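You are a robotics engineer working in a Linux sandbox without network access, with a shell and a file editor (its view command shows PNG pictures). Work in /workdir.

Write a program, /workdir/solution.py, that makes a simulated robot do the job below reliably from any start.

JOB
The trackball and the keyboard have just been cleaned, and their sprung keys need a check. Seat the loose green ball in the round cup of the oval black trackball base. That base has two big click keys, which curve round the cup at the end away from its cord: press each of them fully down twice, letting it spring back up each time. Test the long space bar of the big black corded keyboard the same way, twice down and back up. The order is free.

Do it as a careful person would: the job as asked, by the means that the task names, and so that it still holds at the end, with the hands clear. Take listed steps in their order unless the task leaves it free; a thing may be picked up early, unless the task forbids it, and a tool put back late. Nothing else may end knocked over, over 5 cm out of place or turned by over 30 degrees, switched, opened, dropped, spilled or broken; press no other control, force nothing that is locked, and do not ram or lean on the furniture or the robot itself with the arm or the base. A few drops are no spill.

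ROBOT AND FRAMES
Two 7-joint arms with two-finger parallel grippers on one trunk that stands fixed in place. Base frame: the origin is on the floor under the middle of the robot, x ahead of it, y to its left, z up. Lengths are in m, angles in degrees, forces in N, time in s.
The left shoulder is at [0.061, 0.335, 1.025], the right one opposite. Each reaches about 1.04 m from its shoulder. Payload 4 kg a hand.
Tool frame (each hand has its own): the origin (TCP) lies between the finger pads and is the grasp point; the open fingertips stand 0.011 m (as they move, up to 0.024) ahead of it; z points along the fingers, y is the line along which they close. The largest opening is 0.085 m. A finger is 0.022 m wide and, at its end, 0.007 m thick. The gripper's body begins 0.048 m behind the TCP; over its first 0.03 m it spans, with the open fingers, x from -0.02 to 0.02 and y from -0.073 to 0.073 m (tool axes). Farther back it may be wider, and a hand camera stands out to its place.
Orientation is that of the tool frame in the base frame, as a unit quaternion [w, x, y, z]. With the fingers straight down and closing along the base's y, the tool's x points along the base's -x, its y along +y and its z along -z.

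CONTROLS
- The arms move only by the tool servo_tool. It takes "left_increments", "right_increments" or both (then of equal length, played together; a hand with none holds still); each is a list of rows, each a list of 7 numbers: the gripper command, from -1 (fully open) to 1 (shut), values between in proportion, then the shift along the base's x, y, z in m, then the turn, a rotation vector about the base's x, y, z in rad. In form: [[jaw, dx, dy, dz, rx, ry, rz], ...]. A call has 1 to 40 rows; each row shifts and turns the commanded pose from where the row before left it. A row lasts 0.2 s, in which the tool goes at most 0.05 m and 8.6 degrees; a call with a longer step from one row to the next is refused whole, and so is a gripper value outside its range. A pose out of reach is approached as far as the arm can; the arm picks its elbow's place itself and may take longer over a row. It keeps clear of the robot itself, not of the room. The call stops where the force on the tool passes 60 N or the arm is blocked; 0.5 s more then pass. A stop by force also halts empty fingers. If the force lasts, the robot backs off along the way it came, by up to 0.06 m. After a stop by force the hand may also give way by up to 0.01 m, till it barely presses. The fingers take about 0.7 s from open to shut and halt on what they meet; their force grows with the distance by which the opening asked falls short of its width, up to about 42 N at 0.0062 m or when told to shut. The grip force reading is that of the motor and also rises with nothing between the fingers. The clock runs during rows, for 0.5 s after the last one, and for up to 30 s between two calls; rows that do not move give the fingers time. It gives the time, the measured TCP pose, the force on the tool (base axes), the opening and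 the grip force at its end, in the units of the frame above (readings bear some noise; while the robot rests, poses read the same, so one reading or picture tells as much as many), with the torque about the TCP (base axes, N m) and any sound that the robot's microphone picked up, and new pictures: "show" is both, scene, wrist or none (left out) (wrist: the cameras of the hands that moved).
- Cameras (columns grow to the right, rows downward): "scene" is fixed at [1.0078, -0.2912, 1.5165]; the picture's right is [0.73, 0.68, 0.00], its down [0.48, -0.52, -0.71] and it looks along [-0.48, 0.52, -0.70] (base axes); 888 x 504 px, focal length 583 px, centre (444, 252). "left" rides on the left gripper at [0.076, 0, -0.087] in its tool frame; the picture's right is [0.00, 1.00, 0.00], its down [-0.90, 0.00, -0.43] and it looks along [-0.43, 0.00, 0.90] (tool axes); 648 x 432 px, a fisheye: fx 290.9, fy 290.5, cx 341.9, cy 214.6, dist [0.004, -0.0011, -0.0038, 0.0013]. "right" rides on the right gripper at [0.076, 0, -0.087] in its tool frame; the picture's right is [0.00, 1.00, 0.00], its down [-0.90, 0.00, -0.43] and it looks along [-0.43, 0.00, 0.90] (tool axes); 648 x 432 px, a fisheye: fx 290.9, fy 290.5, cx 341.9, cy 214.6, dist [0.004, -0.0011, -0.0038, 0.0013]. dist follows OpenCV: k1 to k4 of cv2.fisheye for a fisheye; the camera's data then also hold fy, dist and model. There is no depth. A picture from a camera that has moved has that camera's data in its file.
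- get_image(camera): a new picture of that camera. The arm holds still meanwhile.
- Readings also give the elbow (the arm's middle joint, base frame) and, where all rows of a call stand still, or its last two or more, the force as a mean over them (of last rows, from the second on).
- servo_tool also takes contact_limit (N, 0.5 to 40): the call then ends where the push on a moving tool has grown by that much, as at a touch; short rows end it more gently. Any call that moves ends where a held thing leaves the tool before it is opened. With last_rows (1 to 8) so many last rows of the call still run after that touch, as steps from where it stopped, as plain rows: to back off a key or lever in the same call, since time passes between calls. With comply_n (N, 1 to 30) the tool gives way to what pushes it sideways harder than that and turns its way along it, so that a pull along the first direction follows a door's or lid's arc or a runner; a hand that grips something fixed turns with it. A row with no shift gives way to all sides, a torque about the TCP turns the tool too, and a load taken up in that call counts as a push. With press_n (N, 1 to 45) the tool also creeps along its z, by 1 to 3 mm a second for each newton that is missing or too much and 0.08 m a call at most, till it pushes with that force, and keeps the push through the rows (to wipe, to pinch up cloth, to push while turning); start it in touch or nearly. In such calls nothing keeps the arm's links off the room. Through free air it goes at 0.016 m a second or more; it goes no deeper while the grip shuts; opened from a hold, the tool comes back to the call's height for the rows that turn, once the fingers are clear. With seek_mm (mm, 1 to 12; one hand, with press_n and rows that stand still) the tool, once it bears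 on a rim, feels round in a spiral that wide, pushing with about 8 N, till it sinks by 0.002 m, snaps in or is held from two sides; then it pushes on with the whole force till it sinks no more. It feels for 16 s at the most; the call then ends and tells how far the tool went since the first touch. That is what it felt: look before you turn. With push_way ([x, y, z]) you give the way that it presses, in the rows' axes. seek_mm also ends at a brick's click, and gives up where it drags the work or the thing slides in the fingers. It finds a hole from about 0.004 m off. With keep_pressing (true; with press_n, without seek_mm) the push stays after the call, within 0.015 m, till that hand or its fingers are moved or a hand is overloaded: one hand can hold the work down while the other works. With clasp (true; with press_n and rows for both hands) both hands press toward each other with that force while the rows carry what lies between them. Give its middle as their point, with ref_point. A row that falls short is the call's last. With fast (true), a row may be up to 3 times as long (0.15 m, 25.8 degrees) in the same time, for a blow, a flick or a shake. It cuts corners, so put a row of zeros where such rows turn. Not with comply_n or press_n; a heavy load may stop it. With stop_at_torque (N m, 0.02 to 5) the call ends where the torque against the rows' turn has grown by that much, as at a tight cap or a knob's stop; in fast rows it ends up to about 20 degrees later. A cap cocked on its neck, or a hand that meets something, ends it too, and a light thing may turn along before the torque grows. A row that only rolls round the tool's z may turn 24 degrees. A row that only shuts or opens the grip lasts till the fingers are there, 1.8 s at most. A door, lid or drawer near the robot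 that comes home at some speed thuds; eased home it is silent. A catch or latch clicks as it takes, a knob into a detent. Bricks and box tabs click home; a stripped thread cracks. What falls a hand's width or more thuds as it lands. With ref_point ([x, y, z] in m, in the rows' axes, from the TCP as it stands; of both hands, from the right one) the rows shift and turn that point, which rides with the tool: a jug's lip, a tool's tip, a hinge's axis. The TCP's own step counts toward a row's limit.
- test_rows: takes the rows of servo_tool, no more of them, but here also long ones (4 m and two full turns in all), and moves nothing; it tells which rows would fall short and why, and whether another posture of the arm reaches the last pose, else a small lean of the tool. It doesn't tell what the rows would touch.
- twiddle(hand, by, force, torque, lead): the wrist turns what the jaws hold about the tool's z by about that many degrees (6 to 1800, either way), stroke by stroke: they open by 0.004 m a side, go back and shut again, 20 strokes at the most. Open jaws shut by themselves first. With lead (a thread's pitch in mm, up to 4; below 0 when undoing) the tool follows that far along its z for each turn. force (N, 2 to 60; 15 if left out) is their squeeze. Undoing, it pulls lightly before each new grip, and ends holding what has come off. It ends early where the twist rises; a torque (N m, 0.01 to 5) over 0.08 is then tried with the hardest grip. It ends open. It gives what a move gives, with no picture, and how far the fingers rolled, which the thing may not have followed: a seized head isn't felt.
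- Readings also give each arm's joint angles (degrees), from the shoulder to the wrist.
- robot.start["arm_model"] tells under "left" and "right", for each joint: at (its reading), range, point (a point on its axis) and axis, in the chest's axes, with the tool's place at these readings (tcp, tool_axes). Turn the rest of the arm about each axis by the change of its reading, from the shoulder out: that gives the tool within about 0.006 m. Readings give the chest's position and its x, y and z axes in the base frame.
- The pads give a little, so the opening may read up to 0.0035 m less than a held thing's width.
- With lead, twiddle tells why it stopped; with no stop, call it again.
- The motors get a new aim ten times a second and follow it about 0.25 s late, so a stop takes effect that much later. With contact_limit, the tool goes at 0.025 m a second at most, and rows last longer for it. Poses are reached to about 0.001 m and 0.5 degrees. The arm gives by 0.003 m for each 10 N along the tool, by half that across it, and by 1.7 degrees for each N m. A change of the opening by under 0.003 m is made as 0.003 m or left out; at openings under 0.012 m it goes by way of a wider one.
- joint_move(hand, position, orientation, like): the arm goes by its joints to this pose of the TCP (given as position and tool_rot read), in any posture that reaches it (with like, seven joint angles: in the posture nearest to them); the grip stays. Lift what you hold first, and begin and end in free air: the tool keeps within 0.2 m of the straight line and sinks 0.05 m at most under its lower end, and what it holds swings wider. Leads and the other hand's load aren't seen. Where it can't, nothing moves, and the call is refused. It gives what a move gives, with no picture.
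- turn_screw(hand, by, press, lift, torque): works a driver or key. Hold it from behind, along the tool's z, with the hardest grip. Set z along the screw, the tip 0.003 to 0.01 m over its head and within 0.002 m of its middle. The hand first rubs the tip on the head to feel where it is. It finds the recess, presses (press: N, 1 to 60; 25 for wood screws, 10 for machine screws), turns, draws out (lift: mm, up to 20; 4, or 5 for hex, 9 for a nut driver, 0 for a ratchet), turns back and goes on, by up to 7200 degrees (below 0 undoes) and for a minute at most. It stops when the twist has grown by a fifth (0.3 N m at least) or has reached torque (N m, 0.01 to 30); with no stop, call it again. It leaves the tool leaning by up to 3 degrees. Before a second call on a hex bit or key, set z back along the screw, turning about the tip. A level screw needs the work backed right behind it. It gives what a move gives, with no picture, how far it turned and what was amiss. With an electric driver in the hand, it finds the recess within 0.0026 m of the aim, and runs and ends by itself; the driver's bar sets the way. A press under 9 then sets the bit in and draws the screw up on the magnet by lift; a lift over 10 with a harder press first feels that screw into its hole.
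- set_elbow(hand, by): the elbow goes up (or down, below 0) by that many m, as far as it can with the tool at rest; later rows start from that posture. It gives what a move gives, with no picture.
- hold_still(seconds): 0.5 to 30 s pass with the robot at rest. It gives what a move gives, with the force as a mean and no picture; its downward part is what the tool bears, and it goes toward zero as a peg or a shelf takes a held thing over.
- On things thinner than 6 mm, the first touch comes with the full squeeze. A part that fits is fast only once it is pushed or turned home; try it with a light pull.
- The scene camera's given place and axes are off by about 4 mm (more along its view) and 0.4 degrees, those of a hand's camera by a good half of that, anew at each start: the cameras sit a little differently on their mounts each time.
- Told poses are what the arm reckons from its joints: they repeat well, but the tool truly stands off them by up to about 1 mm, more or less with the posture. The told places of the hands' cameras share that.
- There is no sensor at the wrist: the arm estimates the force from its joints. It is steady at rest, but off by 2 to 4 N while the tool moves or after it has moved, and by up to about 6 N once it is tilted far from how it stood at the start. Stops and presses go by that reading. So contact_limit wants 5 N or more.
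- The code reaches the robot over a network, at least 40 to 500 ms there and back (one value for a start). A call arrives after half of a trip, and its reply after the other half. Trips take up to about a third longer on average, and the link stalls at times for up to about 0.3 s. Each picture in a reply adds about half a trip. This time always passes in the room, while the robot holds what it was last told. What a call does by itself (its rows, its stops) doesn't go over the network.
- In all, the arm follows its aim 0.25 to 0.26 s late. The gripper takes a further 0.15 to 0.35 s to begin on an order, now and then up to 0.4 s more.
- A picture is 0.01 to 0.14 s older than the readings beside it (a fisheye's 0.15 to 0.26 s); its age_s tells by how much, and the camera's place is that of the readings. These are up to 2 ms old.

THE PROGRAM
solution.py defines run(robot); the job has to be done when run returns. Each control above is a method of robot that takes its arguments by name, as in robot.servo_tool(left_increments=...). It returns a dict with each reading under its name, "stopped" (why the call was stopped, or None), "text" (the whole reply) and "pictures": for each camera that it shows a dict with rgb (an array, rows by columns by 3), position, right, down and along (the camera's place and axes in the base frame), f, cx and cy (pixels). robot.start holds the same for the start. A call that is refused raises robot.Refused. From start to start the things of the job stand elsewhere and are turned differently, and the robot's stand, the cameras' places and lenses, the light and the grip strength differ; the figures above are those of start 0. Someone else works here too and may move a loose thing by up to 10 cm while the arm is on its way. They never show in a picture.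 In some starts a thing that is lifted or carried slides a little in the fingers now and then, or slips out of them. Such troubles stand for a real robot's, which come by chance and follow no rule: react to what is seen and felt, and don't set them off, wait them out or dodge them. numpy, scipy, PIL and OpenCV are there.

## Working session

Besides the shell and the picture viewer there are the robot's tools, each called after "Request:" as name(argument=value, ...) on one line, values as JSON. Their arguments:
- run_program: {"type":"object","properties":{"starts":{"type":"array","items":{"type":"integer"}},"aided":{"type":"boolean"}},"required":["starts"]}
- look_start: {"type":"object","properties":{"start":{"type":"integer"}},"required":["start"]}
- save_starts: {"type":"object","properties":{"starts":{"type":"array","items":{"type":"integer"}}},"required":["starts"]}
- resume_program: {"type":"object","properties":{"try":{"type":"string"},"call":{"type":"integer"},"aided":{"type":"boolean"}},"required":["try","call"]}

Start 0 reads:
time_s: 0.0
left_position: [0.4891, 0.4228, 1.0185]
left_tool_rot: [0.0, -0.001, 1.0, 0.0]
left_force: [0.0, 0.0, 0.0]
left_moment: [0.0, 0.0, 0.0]
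left_width: 0.0853
left_grasp_force: 0.1
left_joint angles: [11.7, 20.8, 34.2, 89.0, -12.0, 73.8, -155.9]
left_elbow: [0.2111, 0.3059, 1.4171]
right_position: [0.3761, -0.0067, 1.0169]
right_tool_rot: [0.0, 0.0, 1.0, 0.001]
right_force: [0.0, 0.0, 0.0]
right_moment: [0.0, 0.0, 0.0]
right_width: 0.0853
right_grasp_force: 0.0
right_joint angles: [44.4, 21.1, -1.4, 85.8, 0.5, 73.1, 134.1]
right_elbow: [0.172, -0.2279, 1.417]
chest position: [0.0001, 0.0, 1.0248]
chest axes: [[1.0, 0.0004, 0.0], [-0.0004, 1.0, 0.0], [0.0, 0.0, 1.0]]
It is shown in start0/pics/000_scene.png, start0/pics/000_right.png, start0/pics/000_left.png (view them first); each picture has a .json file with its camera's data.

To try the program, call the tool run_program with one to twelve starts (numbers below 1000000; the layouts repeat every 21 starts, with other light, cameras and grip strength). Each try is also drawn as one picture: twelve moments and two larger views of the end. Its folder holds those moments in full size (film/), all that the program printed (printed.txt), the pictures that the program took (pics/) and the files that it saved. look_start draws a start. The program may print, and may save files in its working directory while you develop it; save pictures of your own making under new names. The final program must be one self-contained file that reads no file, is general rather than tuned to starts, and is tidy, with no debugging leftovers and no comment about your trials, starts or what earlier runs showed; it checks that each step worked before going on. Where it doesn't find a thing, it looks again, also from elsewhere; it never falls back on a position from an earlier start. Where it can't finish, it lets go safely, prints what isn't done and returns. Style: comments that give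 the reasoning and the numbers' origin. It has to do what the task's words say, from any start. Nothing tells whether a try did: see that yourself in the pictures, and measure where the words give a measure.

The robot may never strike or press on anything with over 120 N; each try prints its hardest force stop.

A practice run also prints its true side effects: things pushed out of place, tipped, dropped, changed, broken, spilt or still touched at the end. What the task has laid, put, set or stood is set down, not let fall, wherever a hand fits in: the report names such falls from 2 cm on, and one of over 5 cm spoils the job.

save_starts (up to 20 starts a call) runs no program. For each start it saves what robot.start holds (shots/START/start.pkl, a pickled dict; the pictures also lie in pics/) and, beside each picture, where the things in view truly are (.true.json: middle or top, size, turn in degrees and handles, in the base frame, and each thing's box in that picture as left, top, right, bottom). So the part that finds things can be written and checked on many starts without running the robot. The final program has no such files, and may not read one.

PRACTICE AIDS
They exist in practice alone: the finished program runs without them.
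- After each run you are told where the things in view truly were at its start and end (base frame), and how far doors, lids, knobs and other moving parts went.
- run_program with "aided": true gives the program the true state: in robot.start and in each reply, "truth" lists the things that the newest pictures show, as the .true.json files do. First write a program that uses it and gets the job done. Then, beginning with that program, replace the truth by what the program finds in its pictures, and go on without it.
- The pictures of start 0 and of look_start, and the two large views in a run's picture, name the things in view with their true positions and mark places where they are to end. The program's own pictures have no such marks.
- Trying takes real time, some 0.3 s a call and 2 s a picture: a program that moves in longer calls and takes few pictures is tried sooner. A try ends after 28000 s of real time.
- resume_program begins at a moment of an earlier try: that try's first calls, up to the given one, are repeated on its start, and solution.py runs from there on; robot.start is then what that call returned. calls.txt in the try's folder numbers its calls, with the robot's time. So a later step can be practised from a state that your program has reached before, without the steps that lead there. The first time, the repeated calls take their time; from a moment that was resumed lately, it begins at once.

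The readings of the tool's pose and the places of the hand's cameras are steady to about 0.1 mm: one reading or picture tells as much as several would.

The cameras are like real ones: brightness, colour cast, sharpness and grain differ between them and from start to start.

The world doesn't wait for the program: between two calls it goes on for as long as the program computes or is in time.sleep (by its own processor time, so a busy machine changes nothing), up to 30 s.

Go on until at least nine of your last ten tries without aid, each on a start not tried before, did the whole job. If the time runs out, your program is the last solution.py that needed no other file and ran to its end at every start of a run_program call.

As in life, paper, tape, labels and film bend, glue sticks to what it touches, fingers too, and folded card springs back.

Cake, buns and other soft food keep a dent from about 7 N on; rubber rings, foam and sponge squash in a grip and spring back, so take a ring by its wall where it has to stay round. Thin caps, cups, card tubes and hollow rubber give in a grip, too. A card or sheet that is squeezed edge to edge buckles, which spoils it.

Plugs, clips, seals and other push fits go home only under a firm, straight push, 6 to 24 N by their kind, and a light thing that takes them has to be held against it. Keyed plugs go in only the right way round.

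```bash
cd /workdir; ls -laR . | head -50; cat start0/pics/*.json; nproc; free -g; python3 -c "import numpy, scipy, cv2, PIL; print(numpy.__version__, scipy.__version__, cv2.__version__, PIL.__version__)"; pip list 2>/dev/null
```

```text
.:
total 16
drwxr-xr-x  4 agent agent 4096 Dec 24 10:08 .
drwxr-xr-x 22 root  root  4096 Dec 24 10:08 ..
drwxr-xr-x  2 agent agent 4096 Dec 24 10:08 pics
drwxr-xr-x  3 agent agent 4096 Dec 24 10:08 start0

./pics:
total 8
drwxr-xr-x 2 agent agent 4096 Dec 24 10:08 .
drwxr-xr-x 4 agent agent 4096 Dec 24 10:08 ..

./start0:
total 12
drwxr-xr-x 3 agent agent 4096 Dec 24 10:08 .
drwxr-xr-x 4 agent agent 4096 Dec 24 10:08 ..
drwxr-xr-x 2 agent agent 4096 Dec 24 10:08 pics

./start0/pics:
total 1548
drwxr-xr-x 2 agent agent   4096 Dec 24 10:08 .
drwxr-xr-x 3 agent agent   4096 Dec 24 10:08 ..
-rw-r--r-- 1 agent agent    267 Jan  1  1970 000_left.json
-rw-r--r-- 1 agent agent 378379 Jan  1  1970 000_left.png
-rw-r--r-- 1 agent agent    271 Jan  1  1970 000_right.json
-rw-r--r-- 1 agent agent 438036 Jan  1  1970 000_right.png
-rw-r--r-- 1 agent agent    196 Jan  1  1970 000_scene.json
-rw-r--r-- 1 agent agent 745186 Jan  1  1970 000_scene.png
{"position": [0.4131, 0.4233, 1.1059], "right": [-0.0022, 1.0, -0.001], "down": [0.9029, 0.0024, 0.43], "along": [0.43, 0.0001, -0.9029], "f": 290.9, "cx": 341.9, "cy": 214.6, "fy": 290.5, "dist": [0.004, -0.0011, -0.0038, 0.0013], "model": "fisheye", "age_s": 0.196}{"position": [0.3006, -0.0069, 1.1035], "right": [-0.002, 1.0, 0.0006], "down": [0.9027, 0.0015, 0.4302], "along": [0.4302, 0.0014, -0.9027], "f": 290.9, "cx": 341.9, "cy": 214.6, "fy": 290.5, "dist": [0.004, -0.0011, -0.0038, 0.0013], "model": "fisheye", "age_s": 0.233}{"position": [1.0078, -0.2912, 1.5165], "right": [0.7344, 0.6788, 0.0], "down":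 [0.4764, -0.5155, -0.7123], "along": [-0.4835, 0.523, -0.7019], "f": 583.2, "cx": 444.0, "cy": 252.0, "age_s": 0.03}2
               total        used        free      shared  buff/cache   available
Mem:               3           0           3           0           0           3
Swap:              0           0           0
2.3.5 1.16.1 4.12.0 12.3.0
```

View /workdir/start0/pics/000_scene.png

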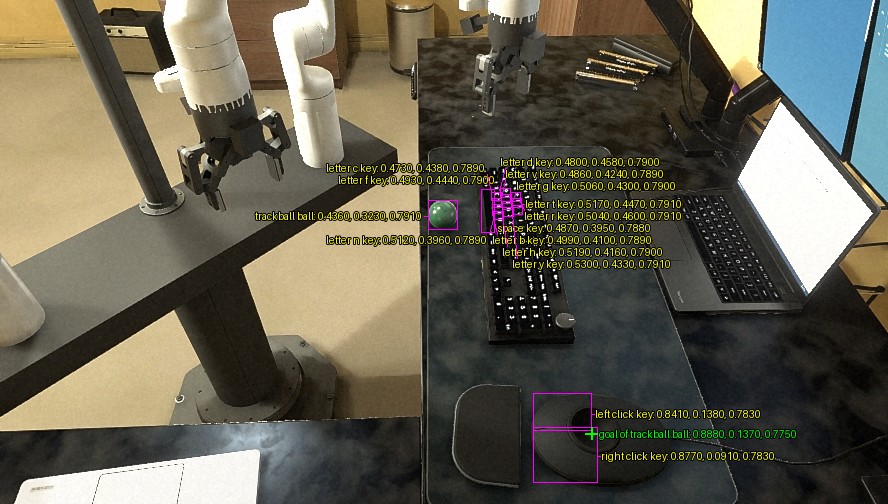

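View /workdir/start0/pics/000_right.png

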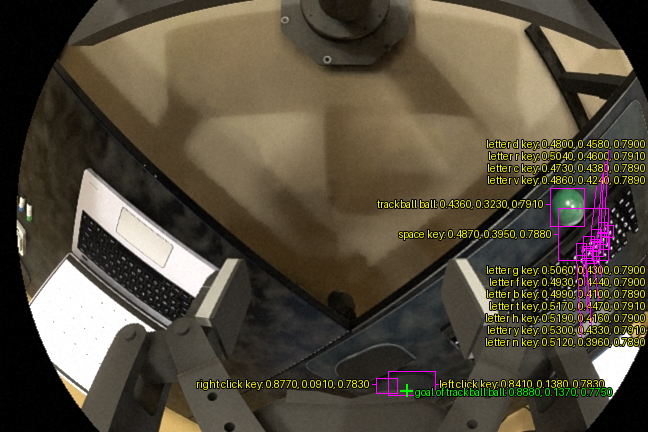

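View /workdir/start0/pics/000_left.png

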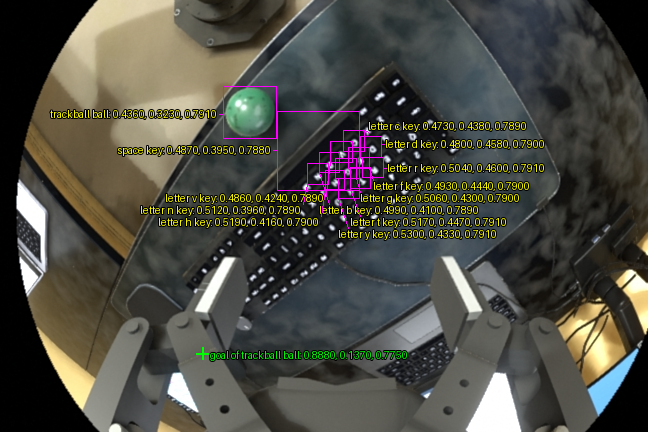

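Request:
save_starts(starts=[0,1,2,3,4,5,6,7,8,9,10,11,12,13,14,15,16,17,18,19])

```text
shots/0: start.pkl, pics/000_scene.true.json, pics/000_right.true.json, pics/000_left.true.json
shots/1: start.pkl, pics/000_scene.true.json, pics/000_right.true.json, pics/000_left.true.json
shots/2: start.pkl, pics/000_scene.true.json, pics/000_right.true.json, pics/000_left.true.json
shots/3: start.pkl, pics/000_scene.true.json, pics/000_right.true.json, pics/000_left.true.json
shots/4: start.pkl, pics/000_scene.true.json, pics/000_right.true.json, pics/000_left.true.json
shots/5: start.pkl, pics/000_scene.true.json, pics/000_right.true.json, pics/000_left.true.json
shots/6: start.pkl, pics/000_scene.true.json, pics/000_right.true.json, pics/000_left.true.json
shots/7: start.pkl, pics/000_scene.true.json, pics/000_right.true.json, pics/000_left.true.json
shots/8: start.pkl, pics/000_scene.true.json, pics/000_right.true.json, pics/000_left.true.json
shots/9: start.pkl, pics/000_scene.true.json, pics/000_right.true.json, pics/000_left.true.json
shots/10: start.pkl, pics/000_scene.true.json, pics/000_right.true.json, pics/000_left.true.json
shots/11: start.pkl, pics/000_scene.true.json, pics/000_right.true.json, pics/000_left.true.json
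shots/12: start.pkl, pics/000_scene.true.json, pics/000_right.true.json, pics/000_left.true.json
shots/13: start.pkl, pics/000_scene.true.json, pics/000_right.true.json, pics/000_left.true.json
shots/14: start.pkl, pics/000_scene.true.json, pics/000_right.true.json, pics/000_left.true.json
shots/15: start.pkl, pics/000_scene.true.json, pics/000_right.true.json, pics/000_left.true.json
shots/16: start.pkl, pics/000_scene.true.json, pics/000_right.true.json, pics/000_left.true.json
shots/17: start.pkl, pics/000_scene.true.json, pics/000_right.true.json, pics/000_left.true.json
shots/18: start.pkl, pics/000_scene.true.json, pics/000_right.true.json, pics/000_left.true.json
shots/19: start.pkl, pics/000_scene.true.json, pics/000_right.true.json, pics/000_left.true.json
```

```bash
cd /workdir; ls -la shots/0 shots/0/pics; cat shots/0/pics/000_scene.true.json; echo; python3 -c "
import pickle
d=pickle.load(open('shots/0/start.pkl','rb'))
for k,v in d.items():
    if k=='pictures':
        for c,p in v.items(): print(c,{a:(b if a!='rgb' else b.shape) for a,b in p.items()})
    else: print(k,v)
"
```

```text
shots/0:
total 2972
drwxr-xr-x  3 agent agent    4096 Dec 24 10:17 .
drwxr-xr-x 22 agent agent    4096 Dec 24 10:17 ..
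drwxr-xr-x  2 agent agent    4096 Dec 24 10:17 pics
-rw-r--r--  1 agent agent 3027101 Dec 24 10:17 start.pkl

shots/0/pics:
total 1576
drwxr-xr-x 2 agent agent   4096 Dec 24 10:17 .
drwxr-xr-x 3 agent agent   4096 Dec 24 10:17 ..
-rw-r--r-- 1 agent agent    267 Jan  1  1970 000_left.json
-rw-r--r-- 1 agent agent 368758 Jan  1  1970 000_left.png
-rw-r--r-- 1 agent agent   3178 Jan  1  1970 000_left.true.json
-rw-r--r-- 1 agent agent    271 Jan  1  1970 000_right.json
-rw-r--r-- 1 agent agent 440833 Jan  1  1970 000_right.png
-rw-r--r-- 1 agent agent   3237 Jan  1  1970 000_right.true.json
-rw-r--r-- 1 agent agent    196 Jan  1  1970 000_scene.json
-rw-r--r-- 1 agent agent 764633 Jan  1  1970 000_scene.png
-rw-r--r-- 1 agent agent   3237 Jan  1  1970 000_scene.true.json
{"time_s": 0.0, "things": [{"name": "trackball ball", "centre": [0.436, 0.323, 0.791], "size": [0.055, 0.055, 0.055], "yaw": 97.0, "tilt": 0, "foot_top_z": [0.764, 0.819], "box": [428, 200, 457, 229]}, {"name": "trackball cup", "top": [0.888, 0.137, 0.775], "size": [0.058, 0.058], "yaw": -45.0}, {"name": "right click key", "centre": [0.877, 0.091, 0.783], "handles": [[0.868, 0.086, 0.789]], "moves": "slides", "axis": [0.0, 0.0, -1.0], "now": -0.0, "shut_open": [0.0, 0.001], "box": [533, 427, 597, 482]}, {"name": "left click key", "centre": [0.841, 0.138, 0.783], "handles": [[0.833, 0.13, 0.789]], "moves": "slides", "axis": [0.0, 0.0, -1.0], "now": -0.0, "shut_open": [0.0, 0.001], "box": [533, 393, 591, 430]}, {"name": "space key", "centre": [0.487, 0.395, 0.788], "handles": [[0.486, 0.395, 0.793]], "moves": "slides", "axis": [0.04, 0.04, -1.0], "now": -0.0, "shut_open": [0.0, 0.004], "box": [481, 189, 494, 232]}, {"name": "letter g key", "centre": [0.506, 0.43, 0.79], "handles": [[0.506, 0.429, 0.795]], "moves":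 "slides", "axis": [0.04, 0.04, -1.0], "now": -0.0, "shut_open": [0.0, 0.004], "box": [502, 201, 512, 209]}, {"name": "letter f key", "centre": [0.493, 0.444, 0.79], "handles": [[0.493, 0.443, 0.795]], "moves": "slides", "axis": [0.04, 0.04, -1.0], "now": -0.0, "shut_open": [0.0, 0.004], "box": [501, 194, 511, 203]}, {"name": "letter v key", "centre": [0.486, 0.424, 0.789], "handles": [[0.485, 0.423, 0.794]], "moves": "slides", "axis": [0.04, 0.04, -1.0], "now": -0.0, "shut_open": [0.0, 0.004], "box": [492, 198, 501, 207]}, {"name": "letter b key", "centre": [0.499, 0.41, 0.789], "handles": [[0.499, 0.409, 0.794]], "moves": "slides", "axis": [0.04, 0.04, -1.0], "now": -0.0, "shut_open": [0.0, 0.004], "box": [492, 204, 502, 213]}, {"name": "letter t key", "centre": [0.517, 0.447, 0.791], "handles": [[0.516, 0.446, 0.796]], "moves": "slides", "axis": [0.04, 0.04, -1.0], "now": -0.0, "shut_open": [0.0, 0.004], "box": [511, 198, 521, 207]}, {"name": "letter c key", "centre": [0.473, 0.438, 0.789], "handles": [[0.472, 0.437, 0.794]], "moves": "slides", "axis": [0.04, 0.04, -1.0], "now": -0.0, "shut_open": [0.0, 0.004], "box": [491, 192, 501, 200]}, {"name": "letter h key", "centre": [0.519, 0.416, 0.79], "handles": [[0.519, 0.416, 0.795]], "moves": "slides", "axis": [0.04, 0.04, -1.0], "now": -0.0, "shut_open": [0.0, 0.004], "box": [502, 207, 513, 216]}, {"name": "letter r key", "centre": [0.504, 0.46, 0.791], "handles": [[0.503, 0.46, 0.796]], "moves": "slides", "axis": [0.04, 0.04, -1.0], "now": -0.0, "shut_open": [0.0, 0.004], "box": [510, 192, 520, 201]}, {"name": "letter d key", "centre": [0.48, 0.458, 0.79], "handles": [[0.48, 0.457, 0.795]], "moves": "slides", "axis": [0.04, 0.04, -1.0], "now": -0.0, "shut_open": [0.0, 0.004], "box": [500, 188, 510, 197]}, {"name": "letter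 y key", "centre": [0.53, 0.433, 0.791], "handles": [[0.529, 0.432, 0.796]], "moves": "slides", "axis": [0.04, 0.04, -1.0], "now": -0.0, "shut_open": [0.0, 0.004], "box": [512, 205, 522, 214]}, {"name": "letter n key", "centre": [0.512, 0.396, 0.789], "handles": [[0.512, 0.396, 0.794]], "moves": "slides", "axis": [0.04, 0.04, -1.0], "now": -0.0, "shut_open": [0.0, 0.004], "box": [493, 211, 503, 219]}]}
stopped None
text time_s: 0.0
left_position: [0.4891, 0.4228, 1.0185]
left_tool_rot: [0.0, -0.001, 1.0, 0.0]
left_force: [0.0, 0.0, 0.0]
left_moment: [0.0, 0.0, 0.0]
left_width: 0.0853
left_grasp_force: 0.1
left_joint angles: [11.7, 20.8, 34.2, 89.0, -12.0, 73.8, -155.9]
left_elbow: [0.2111, 0.3059, 1.4171]
right_position: [0.3761, -0.0067, 1.0169]
right_tool_rot: [0.0, 0.0, 1.0, 0.001]
right_force: [0.0, 0.0, 0.0]
right_moment: [0.0, 0.0, 0.0]
right_width: 0.0853
right_grasp_force: 0.0
right_joint angles: [44.4, 21.1, -1.4, 85.8, 0.5, 73.1, 134.1]
right_elbow: [0.172, -0.2279, 1.417]
chest position: [0.0001, 0.0, 1.0248]
chest axes: [[1.0, 0.0004, 0.0], [-0.0004, 1.0, 0.0], [0.0, 0.0, 1.0]]
time_s 0.0
left_position [0.4891, 0.4228, 1.0185]
left_tool_rot [0.0, -0.001, 1.0, 0.0]
left_force [0.0, 0.0, 0.0]
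left_moment [0.0, 0.0, 0.0]
left_width 0.0853
left_grasp_force 0.1
left_joint angles [11.7, 20.8, 34.2, 89.0, -12.0, 73.8, -155.9]
left_elbow [0.2111, 0.3059, 1.4171]
right_position [0.3761, -0.0067, 1.0169]
right_tool_rot [0.0, 0.0, 1.0, 0.001]
right_force [0.0, 0.0, 0.0]
right_moment [0.0, 0.0, 0.0]
right_width 0.0853
right_grasp_force 0.0
right_joint angles [44.4, 21.1, -1.4, 85.8, 0.5, 73.1, 134.1]
right_elbow [0.172, -0.2279, 1.417]
chest position [0.0001, 0.0, 1.0248]
chest axes [[1.0, 0.0004, 0.0], [-0.0004, 1.0, 0.0], [0.0, 0.0, 1.0]]
scene {'position': array([ 1.0078, -0.2912,  1.5165]), 'right': array([0.7344, 0.6788, 0.    ]), 'down': array([ 0.4764, -0.5155, -0.7123]), 'along': array([-0.4835,  0.523 , -0.7019]), 'f': 583.2, 'cx': 444.0, 'cy': 252.0, 'age_s': 0.03, 'rgb': (504, 888, 3)}
right {'position': array([ 0.3006, -0.0069,  1.1035]), 'right': array([-2.e-03,  1.e+00,  6.e-04]), 'down': array([0.9027, 0.0015, 0.4302]), 'along': array([ 0.4302,  0.0014, -0.9027]), 'f': 290.9, 'cx': 341.9, 'cy': 214.6, 'fy': 290.5, 'dist': array([ 0.004 , -0.0011, -0.0038,  0.0013]), 'model': 'fisheye', 'age_s': 0.233, 'rgb': (432, 648, 3)}
left {'position': array([0.4131, 0.4233, 1.1059]), 'right': array([-0.0022,  1.    , -0.001 ]), 'down': array([0.9029, 0.0024, 0.43  ]), 'along': array([ 4.300e-01,  1.000e-04, -9.029e-01]), 'f': 290.9, 'cx': 341.9, 'cy': 214.6, 'fy': 290.5, 'dist': array([ 0.004 , -0.0011, -0.0038,  0.0013]), 'model': 'fisheye', 'age_s': 0.196, 'rgb': (432, 648, 3)}
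arm_model {'left': {'at': [11.66, 20.82, 34.15, 89.02, -12.01, 73.82, -155.92], 'range': [[-175.0, 175.0], [-126.0, 126.0], [-175.0, 175.0], [2.0, 145.0], [-175.0, 175.0], [-117.0, 117.0], [-175.0, 175.0]], 'point': [[0.06, 0.33, -0.1284], [0.0611, 0.3353, 0.0], [0.1356, 0.3264, 0.1966], [0.211, 0.3054, 0.392], [0.396, 0.3814, 0.3328], [0.489, 0.4227, 0.3033], [0.4892, 0.4226, 0.1359]], 'axis': [[0.0, 0.0, -1.0], [0.2021, 0.9794, 0.0], [0.3481, -0.0718, 0.9347], [-0.3467, 0.9165, 0.1995], [0.8768, 0.3922, -0.2781], [-0.4084, 0.9128, -0.0004], [0.0008, -0.0001, -1.0]], 'slides': [False, False, False, False, False, False, False], 'tcp': [0.4893, 0.4225, -0.0062], 'tool_axes': [[-1.0, -0.0005, -0.0007], [-0.0005, 1.0, -0.0001], [0.0008, -0.0001, -1.0]]}, 'right': {'at': [44.44, 21.08, -1.45, 85.79, 0.53, 73.06, 134.07], 'range': [[-175.0, 175.0], [-126.0, 126.0], [-175.0, 175.0], [2.0, 145.0], [-175.0, 175.0], [-117.0, 117.0], [-175.0, 175.0]], 'point': [[0.06, -0.33, -0.1284], [0.0638, -0.3338, 0.0], [0.1223, -0.2854, 0.1963], [0.1717, -0.228, 0.3926], [0.3058, -0.0802, 0.3322], [0.3762, -0.0072, 0.3015], [0.3762, -0.0069, 0.134]], 'axis': [[0.0, 0.0, 1.0], [-0.7002, 0.714, 0.0], [-0.2568, -0.2519, -0.9331], [-0.7168, 0.6972, 0.0091], [-0.6654, -0.6878, 0.2902], [-0.7187, 0.6953, 0.0002], [-0.0007, -0.001, 1.0]], 'slides': [False, False, False, False, False, False, False], 'tcp': [0.3763, -0.0067, -0.008], 'tool_axes': [[-1.0, -0.0003, -0.0007], [-0.0003, 1.0, 0.001], [0.0007, 0.001, -1.0]]}}
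```

Request:
save_starts(starts=[20,21,22,23,24,25,26,27,28,29,30,31,32,33,34,35,36,37,38,39])

```text
shots/20: start.pkl, pics/000_scene.true.json, pics/000_right.true.json, pics/000_left.true.json
shots/21: start.pkl, pics/000_scene.true.json, pics/000_right.true.json, pics/000_left.true.json
shots/22: start.pkl, pics/000_scene.true.json, pics/000_right.true.json, pics/000_left.true.json
shots/23: start.pkl, pics/000_scene.true.json, pics/000_right.true.json, pics/000_left.true.json
shots/24: start.pkl, pics/000_scene.true.json, pics/000_right.true.json, pics/000_left.true.json
shots/25: start.pkl, pics/000_scene.true.json, pics/000_right.true.json, pics/000_left.true.json
shots/26: start.pkl, pics/000_scene.true.json, pics/000_right.true.json, pics/000_left.true.json
shots/27: start.pkl, pics/000_scene.true.json, pics/000_right.true.json, pics/000_left.true.json
shots/28: start.pkl, pics/000_scene.true.json, pics/000_right.true.json, pics/000_left.true.json
shots/29: start.pkl, pics/000_scene.true.json, pics/000_right.true.json, pics/000_left.true.json
shots/30: start.pkl, pics/000_scene.true.json, pics/000_right.true.json, pics/000_left.true.json
shots/31: start.pkl, pics/000_scene.true.json, pics/000_right.true.json, pics/000_left.true.json
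shots/32: start.pkl, pics/000_scene.true.json, pics/000_right.true.json, pics/000_left.true.json
shots/33: start.pkl, pics/000_scene.true.json, pics/000_right.true.json, pics/000_left.true.json
shots/34: start.pkl, pics/000_scene.true.json, pics/000_right.true.json, pics/000_left.true.json
shots/35: start.pkl, pics/000_scene.true.json, pics/000_right.true.json, pics/000_left.true.json
shots/36: start.pkl, pics/000_scene.true.json, pics/000_right.true.json, pics/000_left.true.json
shots/37: start.pkl, pics/000_scene.true.json, pics/000_right.true.json, pics/000_left.true.json
shots/38: start.pkl, pics/000_scene.true.json, pics/000_right.true.json, pics/000_left.true.json
shots/39: start.pkl, pics/000_scene.true.json, pics/000_right.true.json, pics/000_left.true.json
```

```bash
cd /workdir; mkdir -p dev; cat > dev/summ.py <<'E'
import pickle,json,numpy as np,cv2,sys
np.set_printoptions(precision=3,suppress=True,linewidth=200)
ims=[]
for s in range(40):
    d=pickle.load(open(f'shots/{s}/start.pkl','rb'))
    T={}
    for c in ['scene','left','right']:
        for t in json.load(open(f'shots/{s}/pics/000_{c}.true.json'))['things']:
            T.setdefault(t['name'],t)
    g=lambda n,k: T[n][k] if n in T else None
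    sc=d['pictures']['scene']
    ax=g('space key','axis')
    print(s,'ball',g('trackball ball','centre'),'cup',g('trackball cup','top'),g('trackball cup','yaw'),'space',g('space key','handles'),ax,'cam',sc['position'],sc['along'],sc['f'],'L',d['left_position'],'R',d['right_position'], [n for n in T if not n.startswith('letter')][5:])
    im=sc['rgb'].copy(); cv2.putText(im,str(s),(10,40),0,1.4,(255,0,0),3)
    ims.append(im)
for k in range(0,24,6):
    m=np.vstack([np.hstack(ims[k+i*2:k+i*2+2]) for i in range(3)])
    cv2.imwrite(f'dev/m{k}.png',m[:,:,::-1])
E
python3 dev/summ.py
```

```text
0 ball [0.436, 0.323, 0.791] cup [0.888, 0.137, 0.775] -45.0 space [[0.486, 0.395, 0.793]] [0.04, 0.04, -1.0] cam [ 1.008 -0.291  1.516] [-0.483  0.523 -0.702] 583.2 L [0.4891, 0.4228, 1.0185] R [0.3761, -0.0067, 1.0169] []
1 ball [0.469, 0.304, 0.791] cup [0.888, 0.137, 0.775] -45.0 space [[0.486, 0.395, 0.793]] [0.04, 0.04, -1.0] cam [1.141 0.01  1.553] [-0.605  0.21  -0.768] 484.8 L [0.561, 0.5391, 1.0113] R [0.4556, -0.0617, 0.9984] ['f-three key', 'f-two key', 'f-four key', 'f-one key', 'f-five key', 'four key', 'three key', 'five key', 'two key', 'escape key', 'f-six key']
2 ball [0.467, 0.372, 0.791] cup [0.958, 0.137, 0.775] -45.0 space [[0.557, 0.395, 0.793]] [0.04, 0.04, -1.0] cam [ 0.788 -0.453  1.584] [-0.179  0.698 -0.693] 692.4 L [0.471, 0.4141, 1.0757] R [0.3731, -0.0494, 1.0568] ['alt key', 'system key', 'control key', 'shift key']
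3 ball [0.51, 0.327, 0.791] cup [0.923, 0.172, 0.775] -45.0 space [[0.522, 0.43, 0.793]] [0.04, 0.04, -1.0] cam [1.094 0.297 1.645] [-0.523 -0.097 -0.847] 489.1 L [0.4946, 0.4621, 1.0355] R [0.5348, -0.0963, 1.02] ['alt key']
4 ball [0.325, 0.499, 0.791] cup [0.888, 0.137, 0.775] -45.0 space [[0.486, 0.395, 0.793]] [0.04, 0.04, -1.0] cam [ 0.866 -0.15   1.707] [-0.361  0.407 -0.839] 486.3 L [0.4303, 0.4375, 1.0862] R [0.3764, 0.006, 1.0053] ['alt key', 'system key', 'shift key', 'control key']
5 ball [0.484, 0.282, 0.791] cup [0.888, 0.137, 0.775] -45.0 space [[0.486, 0.395, 0.793]] [0.04, 0.04, -1.0] cam [ 1.077 -0.046  1.589] [-0.563  0.19  -0.804] 484.8 L [0.4443, 0.3123, 1.0611] R [0.4551, -0.0666, 1.0053] ['second alt key', 'comma key', 'function key', 'dot key', 'slash key']
6 ball [0.492, -0.135, 0.791] cup [0.674, -0.532, 0.775] -90.0 space [[0.573, -0.065, 0.793]] [0.06, 0.0, -1.0] cam [0.713 0.321 1.486] [-0.322 -0.662 -0.677] 655.1 L [0.3727, -0.048, 1.0609] R [0.4707, -0.624, 1.029] ['wrist rest', 'row seven pad one', 'row seven pad two', 'row seven pad three', 'row seven pad four', 'row seven pad five', 'row six pad one', 'row six pad two', 'row six pad three', 'row seven pad six', 'row six pad four']
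7 ball [0.502, 0.323, 0.791] cup [0.923, 0.172, 0.775] -45.0 space [[0.522, 0.43, 0.793]] [0.04, 0.04, -1.0] cam [ 0.879 -0.482  1.423] [-0.298  0.775 -0.558] 692.4 L [0.4152, 0.3508, 1.1025] R [0.3762, -0.0048, 1.0065] ['alt key', 'system key', 'second alt key', 'comma key']
8 ball [0.491, 0.154, 0.791] cup [0.674, -0.532, 0.775] -90.0 space [[0.573, -0.065, 0.793]] [0.06, 0.0, -1.0] cam [ 0.105 -0.827  1.481] [ 0.445  0.669 -0.596] 660.6 L [0.455, -0.0625, 1.1052] R [0.4173, -0.5271, 1.0962] ['second alt key', 'alt key', 'wrist rest', 'comma key', 'function key']
9 ball [0.507, 0.315, 0.791] cup [0.923, 0.172, 0.775] -45.0 space [[0.522, 0.43, 0.793]] [0.04, 0.04, -1.0] cam [ 1.01  -0.327  1.501] [-0.465  0.575 -0.674] 626.3 L [0.4483, 0.4454, 1.0414] R [0.4539, -0.0719, 1.0831] ['alt key', 'system key', 'control key', 'shift key']
10 ball [0.493, 0.264, 0.791] cup [0.888, 0.137, 0.775] -45.0 space [[0.486, 0.395, 0.793]] [0.04, 0.04, -1.0] cam [ 1.024 -0.291  1.508] [-0.52   0.488 -0.701] 576.2 L [0.4674, 0.418, 1.0823] R [0.4507, -0.0963, 1.1039] []
11 ball [0.426, 0.334, 0.791] cup [0.888, 0.136, 0.775] -45.0 space [[0.487, 0.394, 0.793]] [0.04, 0.04, -1.0] cam [ 0.987 -0.393  1.401] [-0.435  0.687 -0.583] 647.0 L [0.4613, 0.3667, 1.055] R [0.5381, -0.0769, 1.0035] ['comma key', 'second alt key']
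12 ball [0.568, 0.129, 0.791] cup [0.674, -0.532, 0.775] -90.0 space [[0.573, -0.065, 0.793]] [0.06, 0.0, -1.0] cam [0.597 0.475 1.604] [-0.169 -0.652 -0.739] 548.7 L [0.3749, -0.0296, 1.0149] R [0.3883, -0.5408, 1.0592] ['alt key', 'system key', 'control key', 'second alt key']
13 ball [0.325, 0.54, 0.791] cup [0.888, 0.137, 0.775] -45.0 space [[0.486, 0.395, 0.793]] [0.04, 0.04, -1.0] cam [ 0.968 -0.293  1.54 ] [-0.459  0.561 -0.689] 511.4 L [0.4277, 0.3354, 1.0864] R [0.3756, 0.0179, 1.0928] ['second alt key', 'alt key', 'comma key']
14 ball [0.382, 0.447, 0.791] cup [0.923, 0.172, 0.775] -45.0 space [[0.522, 0.43, 0.793]] [0.04, 0.04, -1.0] cam [ 0.71  -0.266  1.702] [-0.137  0.575 -0.807] 685.2 L [0.4423, 0.4441, 1.073] R [0.3763, -0.0031, 1.0195] ['alt key', 'system key', 'control key', 'shift key']
15 ball [0.411, 0.358, 0.791] cup [0.888, 0.137, 0.775] -45.0 space [[0.486, 0.395, 0.793]] [0.04, 0.04, -1.0] cam [ 0.766 -0.523  1.915] [-0.167  0.594 -0.787] 692.4 L [0.4711, 0.4138, 1.0285] R [0.455, -0.066, 1.0578] []
16 ball [0.499, -0.166, 0.791] cup [0.674, -0.532, 0.775] -90.0 space [[0.573, -0.065, 0.793]] [0.06, 0.0, -1.0] cam [0.867 0.192 1.584] [-0.457 -0.497 -0.738] 682.8 L [0.3745, -0.0353, 1.0535] R [0.3513, -0.5212, 1.0573] ['alt key', 'system key', 'wrist rest', 'control key', 'second alt key']
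17 ball [0.373, 0.586, 0.791] cup [0.888, 0.137, 0.775] -45.0 space [[0.486, 0.395, 0.793]] [0.04, 0.04, -1.0] cam [0.967 0.011 1.722] [-0.459  0.211 -0.863] 431.0 L [0.4863, 0.5741, 1.055] R [0.3755, -0.0225, 1.0711] ['escape key', 'f-one key', 'backtick key', 'one key', 'f-two key', 'two key', 'tab key', 'three key', 'f-three key']
18 ball [0.499, 0.078, 0.791] cup [0.674, -0.531, 0.775] -90.0 space [[0.573, -0.065, 0.793]] [0.06, 0.0, -1.0] cam [ 0.84  -0.648  1.649] [-0.422  0.387 -0.82 ] 443.0 L [0.5398, -0.0649, 1.0728] R [0.4092, -0.533, 1.104] ['comma key']
19 ball [0.376, 0.48, 0.791] cup [0.923, 0.101, 0.775] -45.0 space [[0.522, 0.359, 0.793]] [0.04, 0.04, -1.0] cam [ 0.769 -0.435  1.601] [-0.169  0.683 -0.711] 688.0 L [0.4815, 0.4018, 1.0039] R [0.3748, -0.0361, 1.0195] ['alt key', 'system key']
20 ball [0.514, 0.251, 0.791] cup [0.888, 0.136, 0.775] -45.0 space [[0.487, 0.394, 0.793]] [0.04, 0.04, -1.0] cam [ 0.936 -0.605  1.82 ] [-0.293  0.629 -0.72 ] 692.4 L [0.5229, 0.3457, 1.0004] R [0.3727, -0.0505, 1.0733] ['second alt key', 'comma key', 'dot key', 'function key', 'slash key', 'semicolon key']
21 ball [0.436, 0.323, 0.791] cup [0.888, 0.137, 0.775] -45.0 space [[0.486, 0.395, 0.793]] [0.04, 0.04, -1.0] cam [ 0.99  -0.374  1.453] [-0.471  0.628 -0.619] 603.1 L [0.4138, 0.4073, 1.1042] R [0.4523, -0.0817, 1.0359] ['alt key', 'system key', 'control key', 'shift key']
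22 ball [0.47, 0.304, 0.791] cup [0.888, 0.136, 0.775] -45.0 space [[0.487, 0.394, 0.793]] [0.04, 0.04, -1.0] cam [ 0.945 -0.146  1.653] [-0.442  0.31  -0.842] 515.1 L [0.5224, 0.353, 1.0314] R [0.4502, -0.0922, 1.0557] ['comma key', 'second alt key', 'dot key', 'slash key', 'semicolon key', 'function key']
23 ball [0.467, 0.372, 0.791] cup [0.959, 0.136, 0.775] -45.0 space [[0.557, 0.394, 0.793]] [0.04, 0.04, -1.0] cam [ 1.034 -0.401  1.483] [-0.453  0.628 -0.632] 613.8 L [0.4227, 0.3414, 1.1043] R [0.3752, -0.0296, 1.0652] ['alt key', 'system key', 'control key', 'shift key']
24 ball [0.51, 0.327, 0.791] cup [0.923, 0.172, 0.775] -45.0 space [[0.522, 0.43, 0.793]] [0.04, 0.04, -1.0] cam [1.156 0.084 1.593] [-0.587  0.12  -0.801] 481.3 L [0.4988, 0.3809, 1.0265] R [0.3765, 0.0026, 1.0164] ['second alt key', 'comma key', 'dot key']
25 ball [0.325, 0.499, 0.791] cup [0.888, 0.136, 0.775] -45.0 space [[0.487, 0.394, 0.793]] [0.04, 0.04, -1.0] cam [1.077 0.057 1.649] [-0.537  0.167 -0.827] 461.4 L [0.5426, 0.5405, 1.0352] R [0.3748, -0.0321, 1.0579] ['f-two key', 'f-one key', 'f-three key', 'f-four key', 'escape key', 'three key', 'two key', 'four key', 'one key', 'five key', 'f-five key']
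26 ball [0.484, 0.281, 0.791] cup [0.888, 0.136, 0.775] -45.0 space [[0.487, 0.394, 0.793]] [0.04, 0.04, -1.0] cam [ 1.05  -0.006  1.632] [-0.53   0.132 -0.838] 474.6 L [0.412, 0.3548, 1.0988] R [0.4527, -0.0831, 1.0974] ['alt key', 'system key']
27 ball [0.492, -0.135, 0.791] cup [0.674, -0.531, 0.775] -90.0 space [[0.573, -0.065, 0.793]] [0.06, 0.0, -1.0] cam [ 0.045 -0.851  1.373] [ 0.537  0.669 -0.514] 692.4 L [0.5336, -0.1011, 1.0175] R [0.4618, -0.4774, 1.077] ['second alt key', 'comma key', 'dot key', 'function key']
28 ball [0.502, 0.322, 0.791] cup [0.923, 0.172, 0.775] -45.0 space [[0.522, 0.43, 0.793]] [0.04, 0.04, -1.0] cam [ 0.979 -0.458  1.363] [-0.41   0.752 -0.516] 692.4 L [0.5643, 0.4391, 1.0018] R [0.4559, -0.0595, 1.017] ['eight key', 'seven key']
29 ball [0.491, 0.154, 0.791] cup [0.674, -0.531, 0.775] -90.0 space [[0.573, -0.065, 0.793]] [0.06, 0.0, -1.0] cam [0.619 0.645 1.961] [-0.154 -0.596 -0.788] 692.4 L [0.3743, -0.0397, 1.0986] R [0.4518, -0.4347, 1.0726] ['keypad enter key', 'keypad dot key', 'wrist rest', 'keypad three key', 'keypad zero key', 'keypad plus key', 'keypad two key', 'keypad six key', 'keypad five key', 'keypad one key', 'keypad nine key']
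30 ball [0.507, 0.315, 0.791] cup [0.923, 0.172, 0.775] -45.0 space [[0.522, 0.43, 0.793]] [0.04, 0.04, -1.0] cam [ 0.915 -0.468  1.413] [-0.346  0.752 -0.56 ] 692.4 L [0.5102, 0.3645, 1.0127] R [0.3762, 0.004, 1.1014] ['second alt key', 'comma key', 'function key', 'dot key', 'slash key']
31 ball [0.493, 0.264, 0.791] cup [0.888, 0.137, 0.775] -45.0 space [[0.486, 0.395, 0.793]] [0.04, 0.04, -1.0] cam [ 0.972 -0.407  1.448] [-0.451  0.646 -0.616] 650.9 L [0.4514, 0.4346, 1.0321] R [0.3736, -0.0417, 1.0942] ['alt key', 'system key']
32 ball [0.426, 0.334, 0.791] cup [0.888, 0.137, 0.775] -45.0 space [[0.486, 0.395, 0.793]] [0.04, 0.04, -1.0] cam [ 1.114 -0.127  1.53 ] [-0.613  0.291 -0.734] 489.8 L [0.4994, 0.3801, 1.0384] R [0.3767, -0.0021, 1.0947] ['comma key']
33 ball [0.568, 0.129, 0.791] cup [0.674, -0.532, 0.775] -90.0 space [[0.573, -0.065, 0.793]] [0.06, 0.0, -1.0] cam [0.717 0.377 1.664] [-0.291 -0.539 -0.79 ] 564.1 L [0.5437, 0.0047, 1.0807] R [0.4618, -0.5413, 1.0709] ['alt key', 'system key', 'control key', 'shift key']
34 ball [0.325, 0.54, 0.791] cup [0.888, 0.137, 0.775] -45.0 space [[0.486, 0.395, 0.793]] [0.04, 0.04, -1.0] cam [ 1.047 -0.013  1.656] [-0.55   0.188 -0.814] 427.5 L [0.4732, 0.4115, 1.0757] R [0.3757, -0.0141, 1.0844] []
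35 ball [0.382, 0.447, 0.791] cup [0.923, 0.172, 0.775] -45.0 space [[0.522, 0.43, 0.793]] [0.04, 0.04, -1.0] cam [ 0.888 -0.489  1.395] [-0.32   0.793 -0.518] 688.1 L [0.4678, 0.4241, 1.0619] R [0.3761, -0.0022, 1.0817] ['alt key', 'system key']
36 ball [0.412, 0.358, 0.791] cup [0.888, 0.136, 0.775] -45.0 space [[0.487, 0.394, 0.793]] [0.04, 0.04, -1.0] cam [ 0.96  -0.141  1.648] [-0.461  0.324 -0.826] 490.5 L [0.5023, 0.3773, 1.0211] R [0.3758, -0.0209, 1.0806] ['comma key']
37 ball [0.499, -0.166, 0.791] cup [0.674, -0.531, 0.775] -90.0 space [[0.573, -0.065, 0.793]] [0.06, 0.0, -1.0] cam [0.725 0.233 1.621] [-0.299 -0.547 -0.781] 670.8 L [0.3727, -0.0472, 1.0287] R [0.4488, -0.5032, 1.0824] ['alt key', 'system key', 'second alt key', 'wrist rest', 'control key']
38 ball [0.373, 0.585, 0.791] cup [0.888, 0.136, 0.775] -45.0 space [[0.487, 0.394, 0.793]] [0.04, 0.04, -1.0] cam [ 1.177 -0.349  1.867] [-0.524  0.409 -0.747] 645.8 L [0.4516, 0.4348, 1.0281] R [0.3737, -0.0387, 1.0508] ['alt key', 'system key']
39 ball [0.499, 0.078, 0.791] cup [0.674, -0.531, 0.775] -90.0 space [[0.573, -0.065, 0.793]] [0.06, 0.0, -1.0] cam [ 0.574 -0.825  1.59 ] [-0.047  0.644 -0.764] 476.7 L [0.544, -0.0038, 1.0963] R [0.4226, -0.5509, 0.997] ['wrist rest', 'alt key', 'system key', 'shift key']
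```

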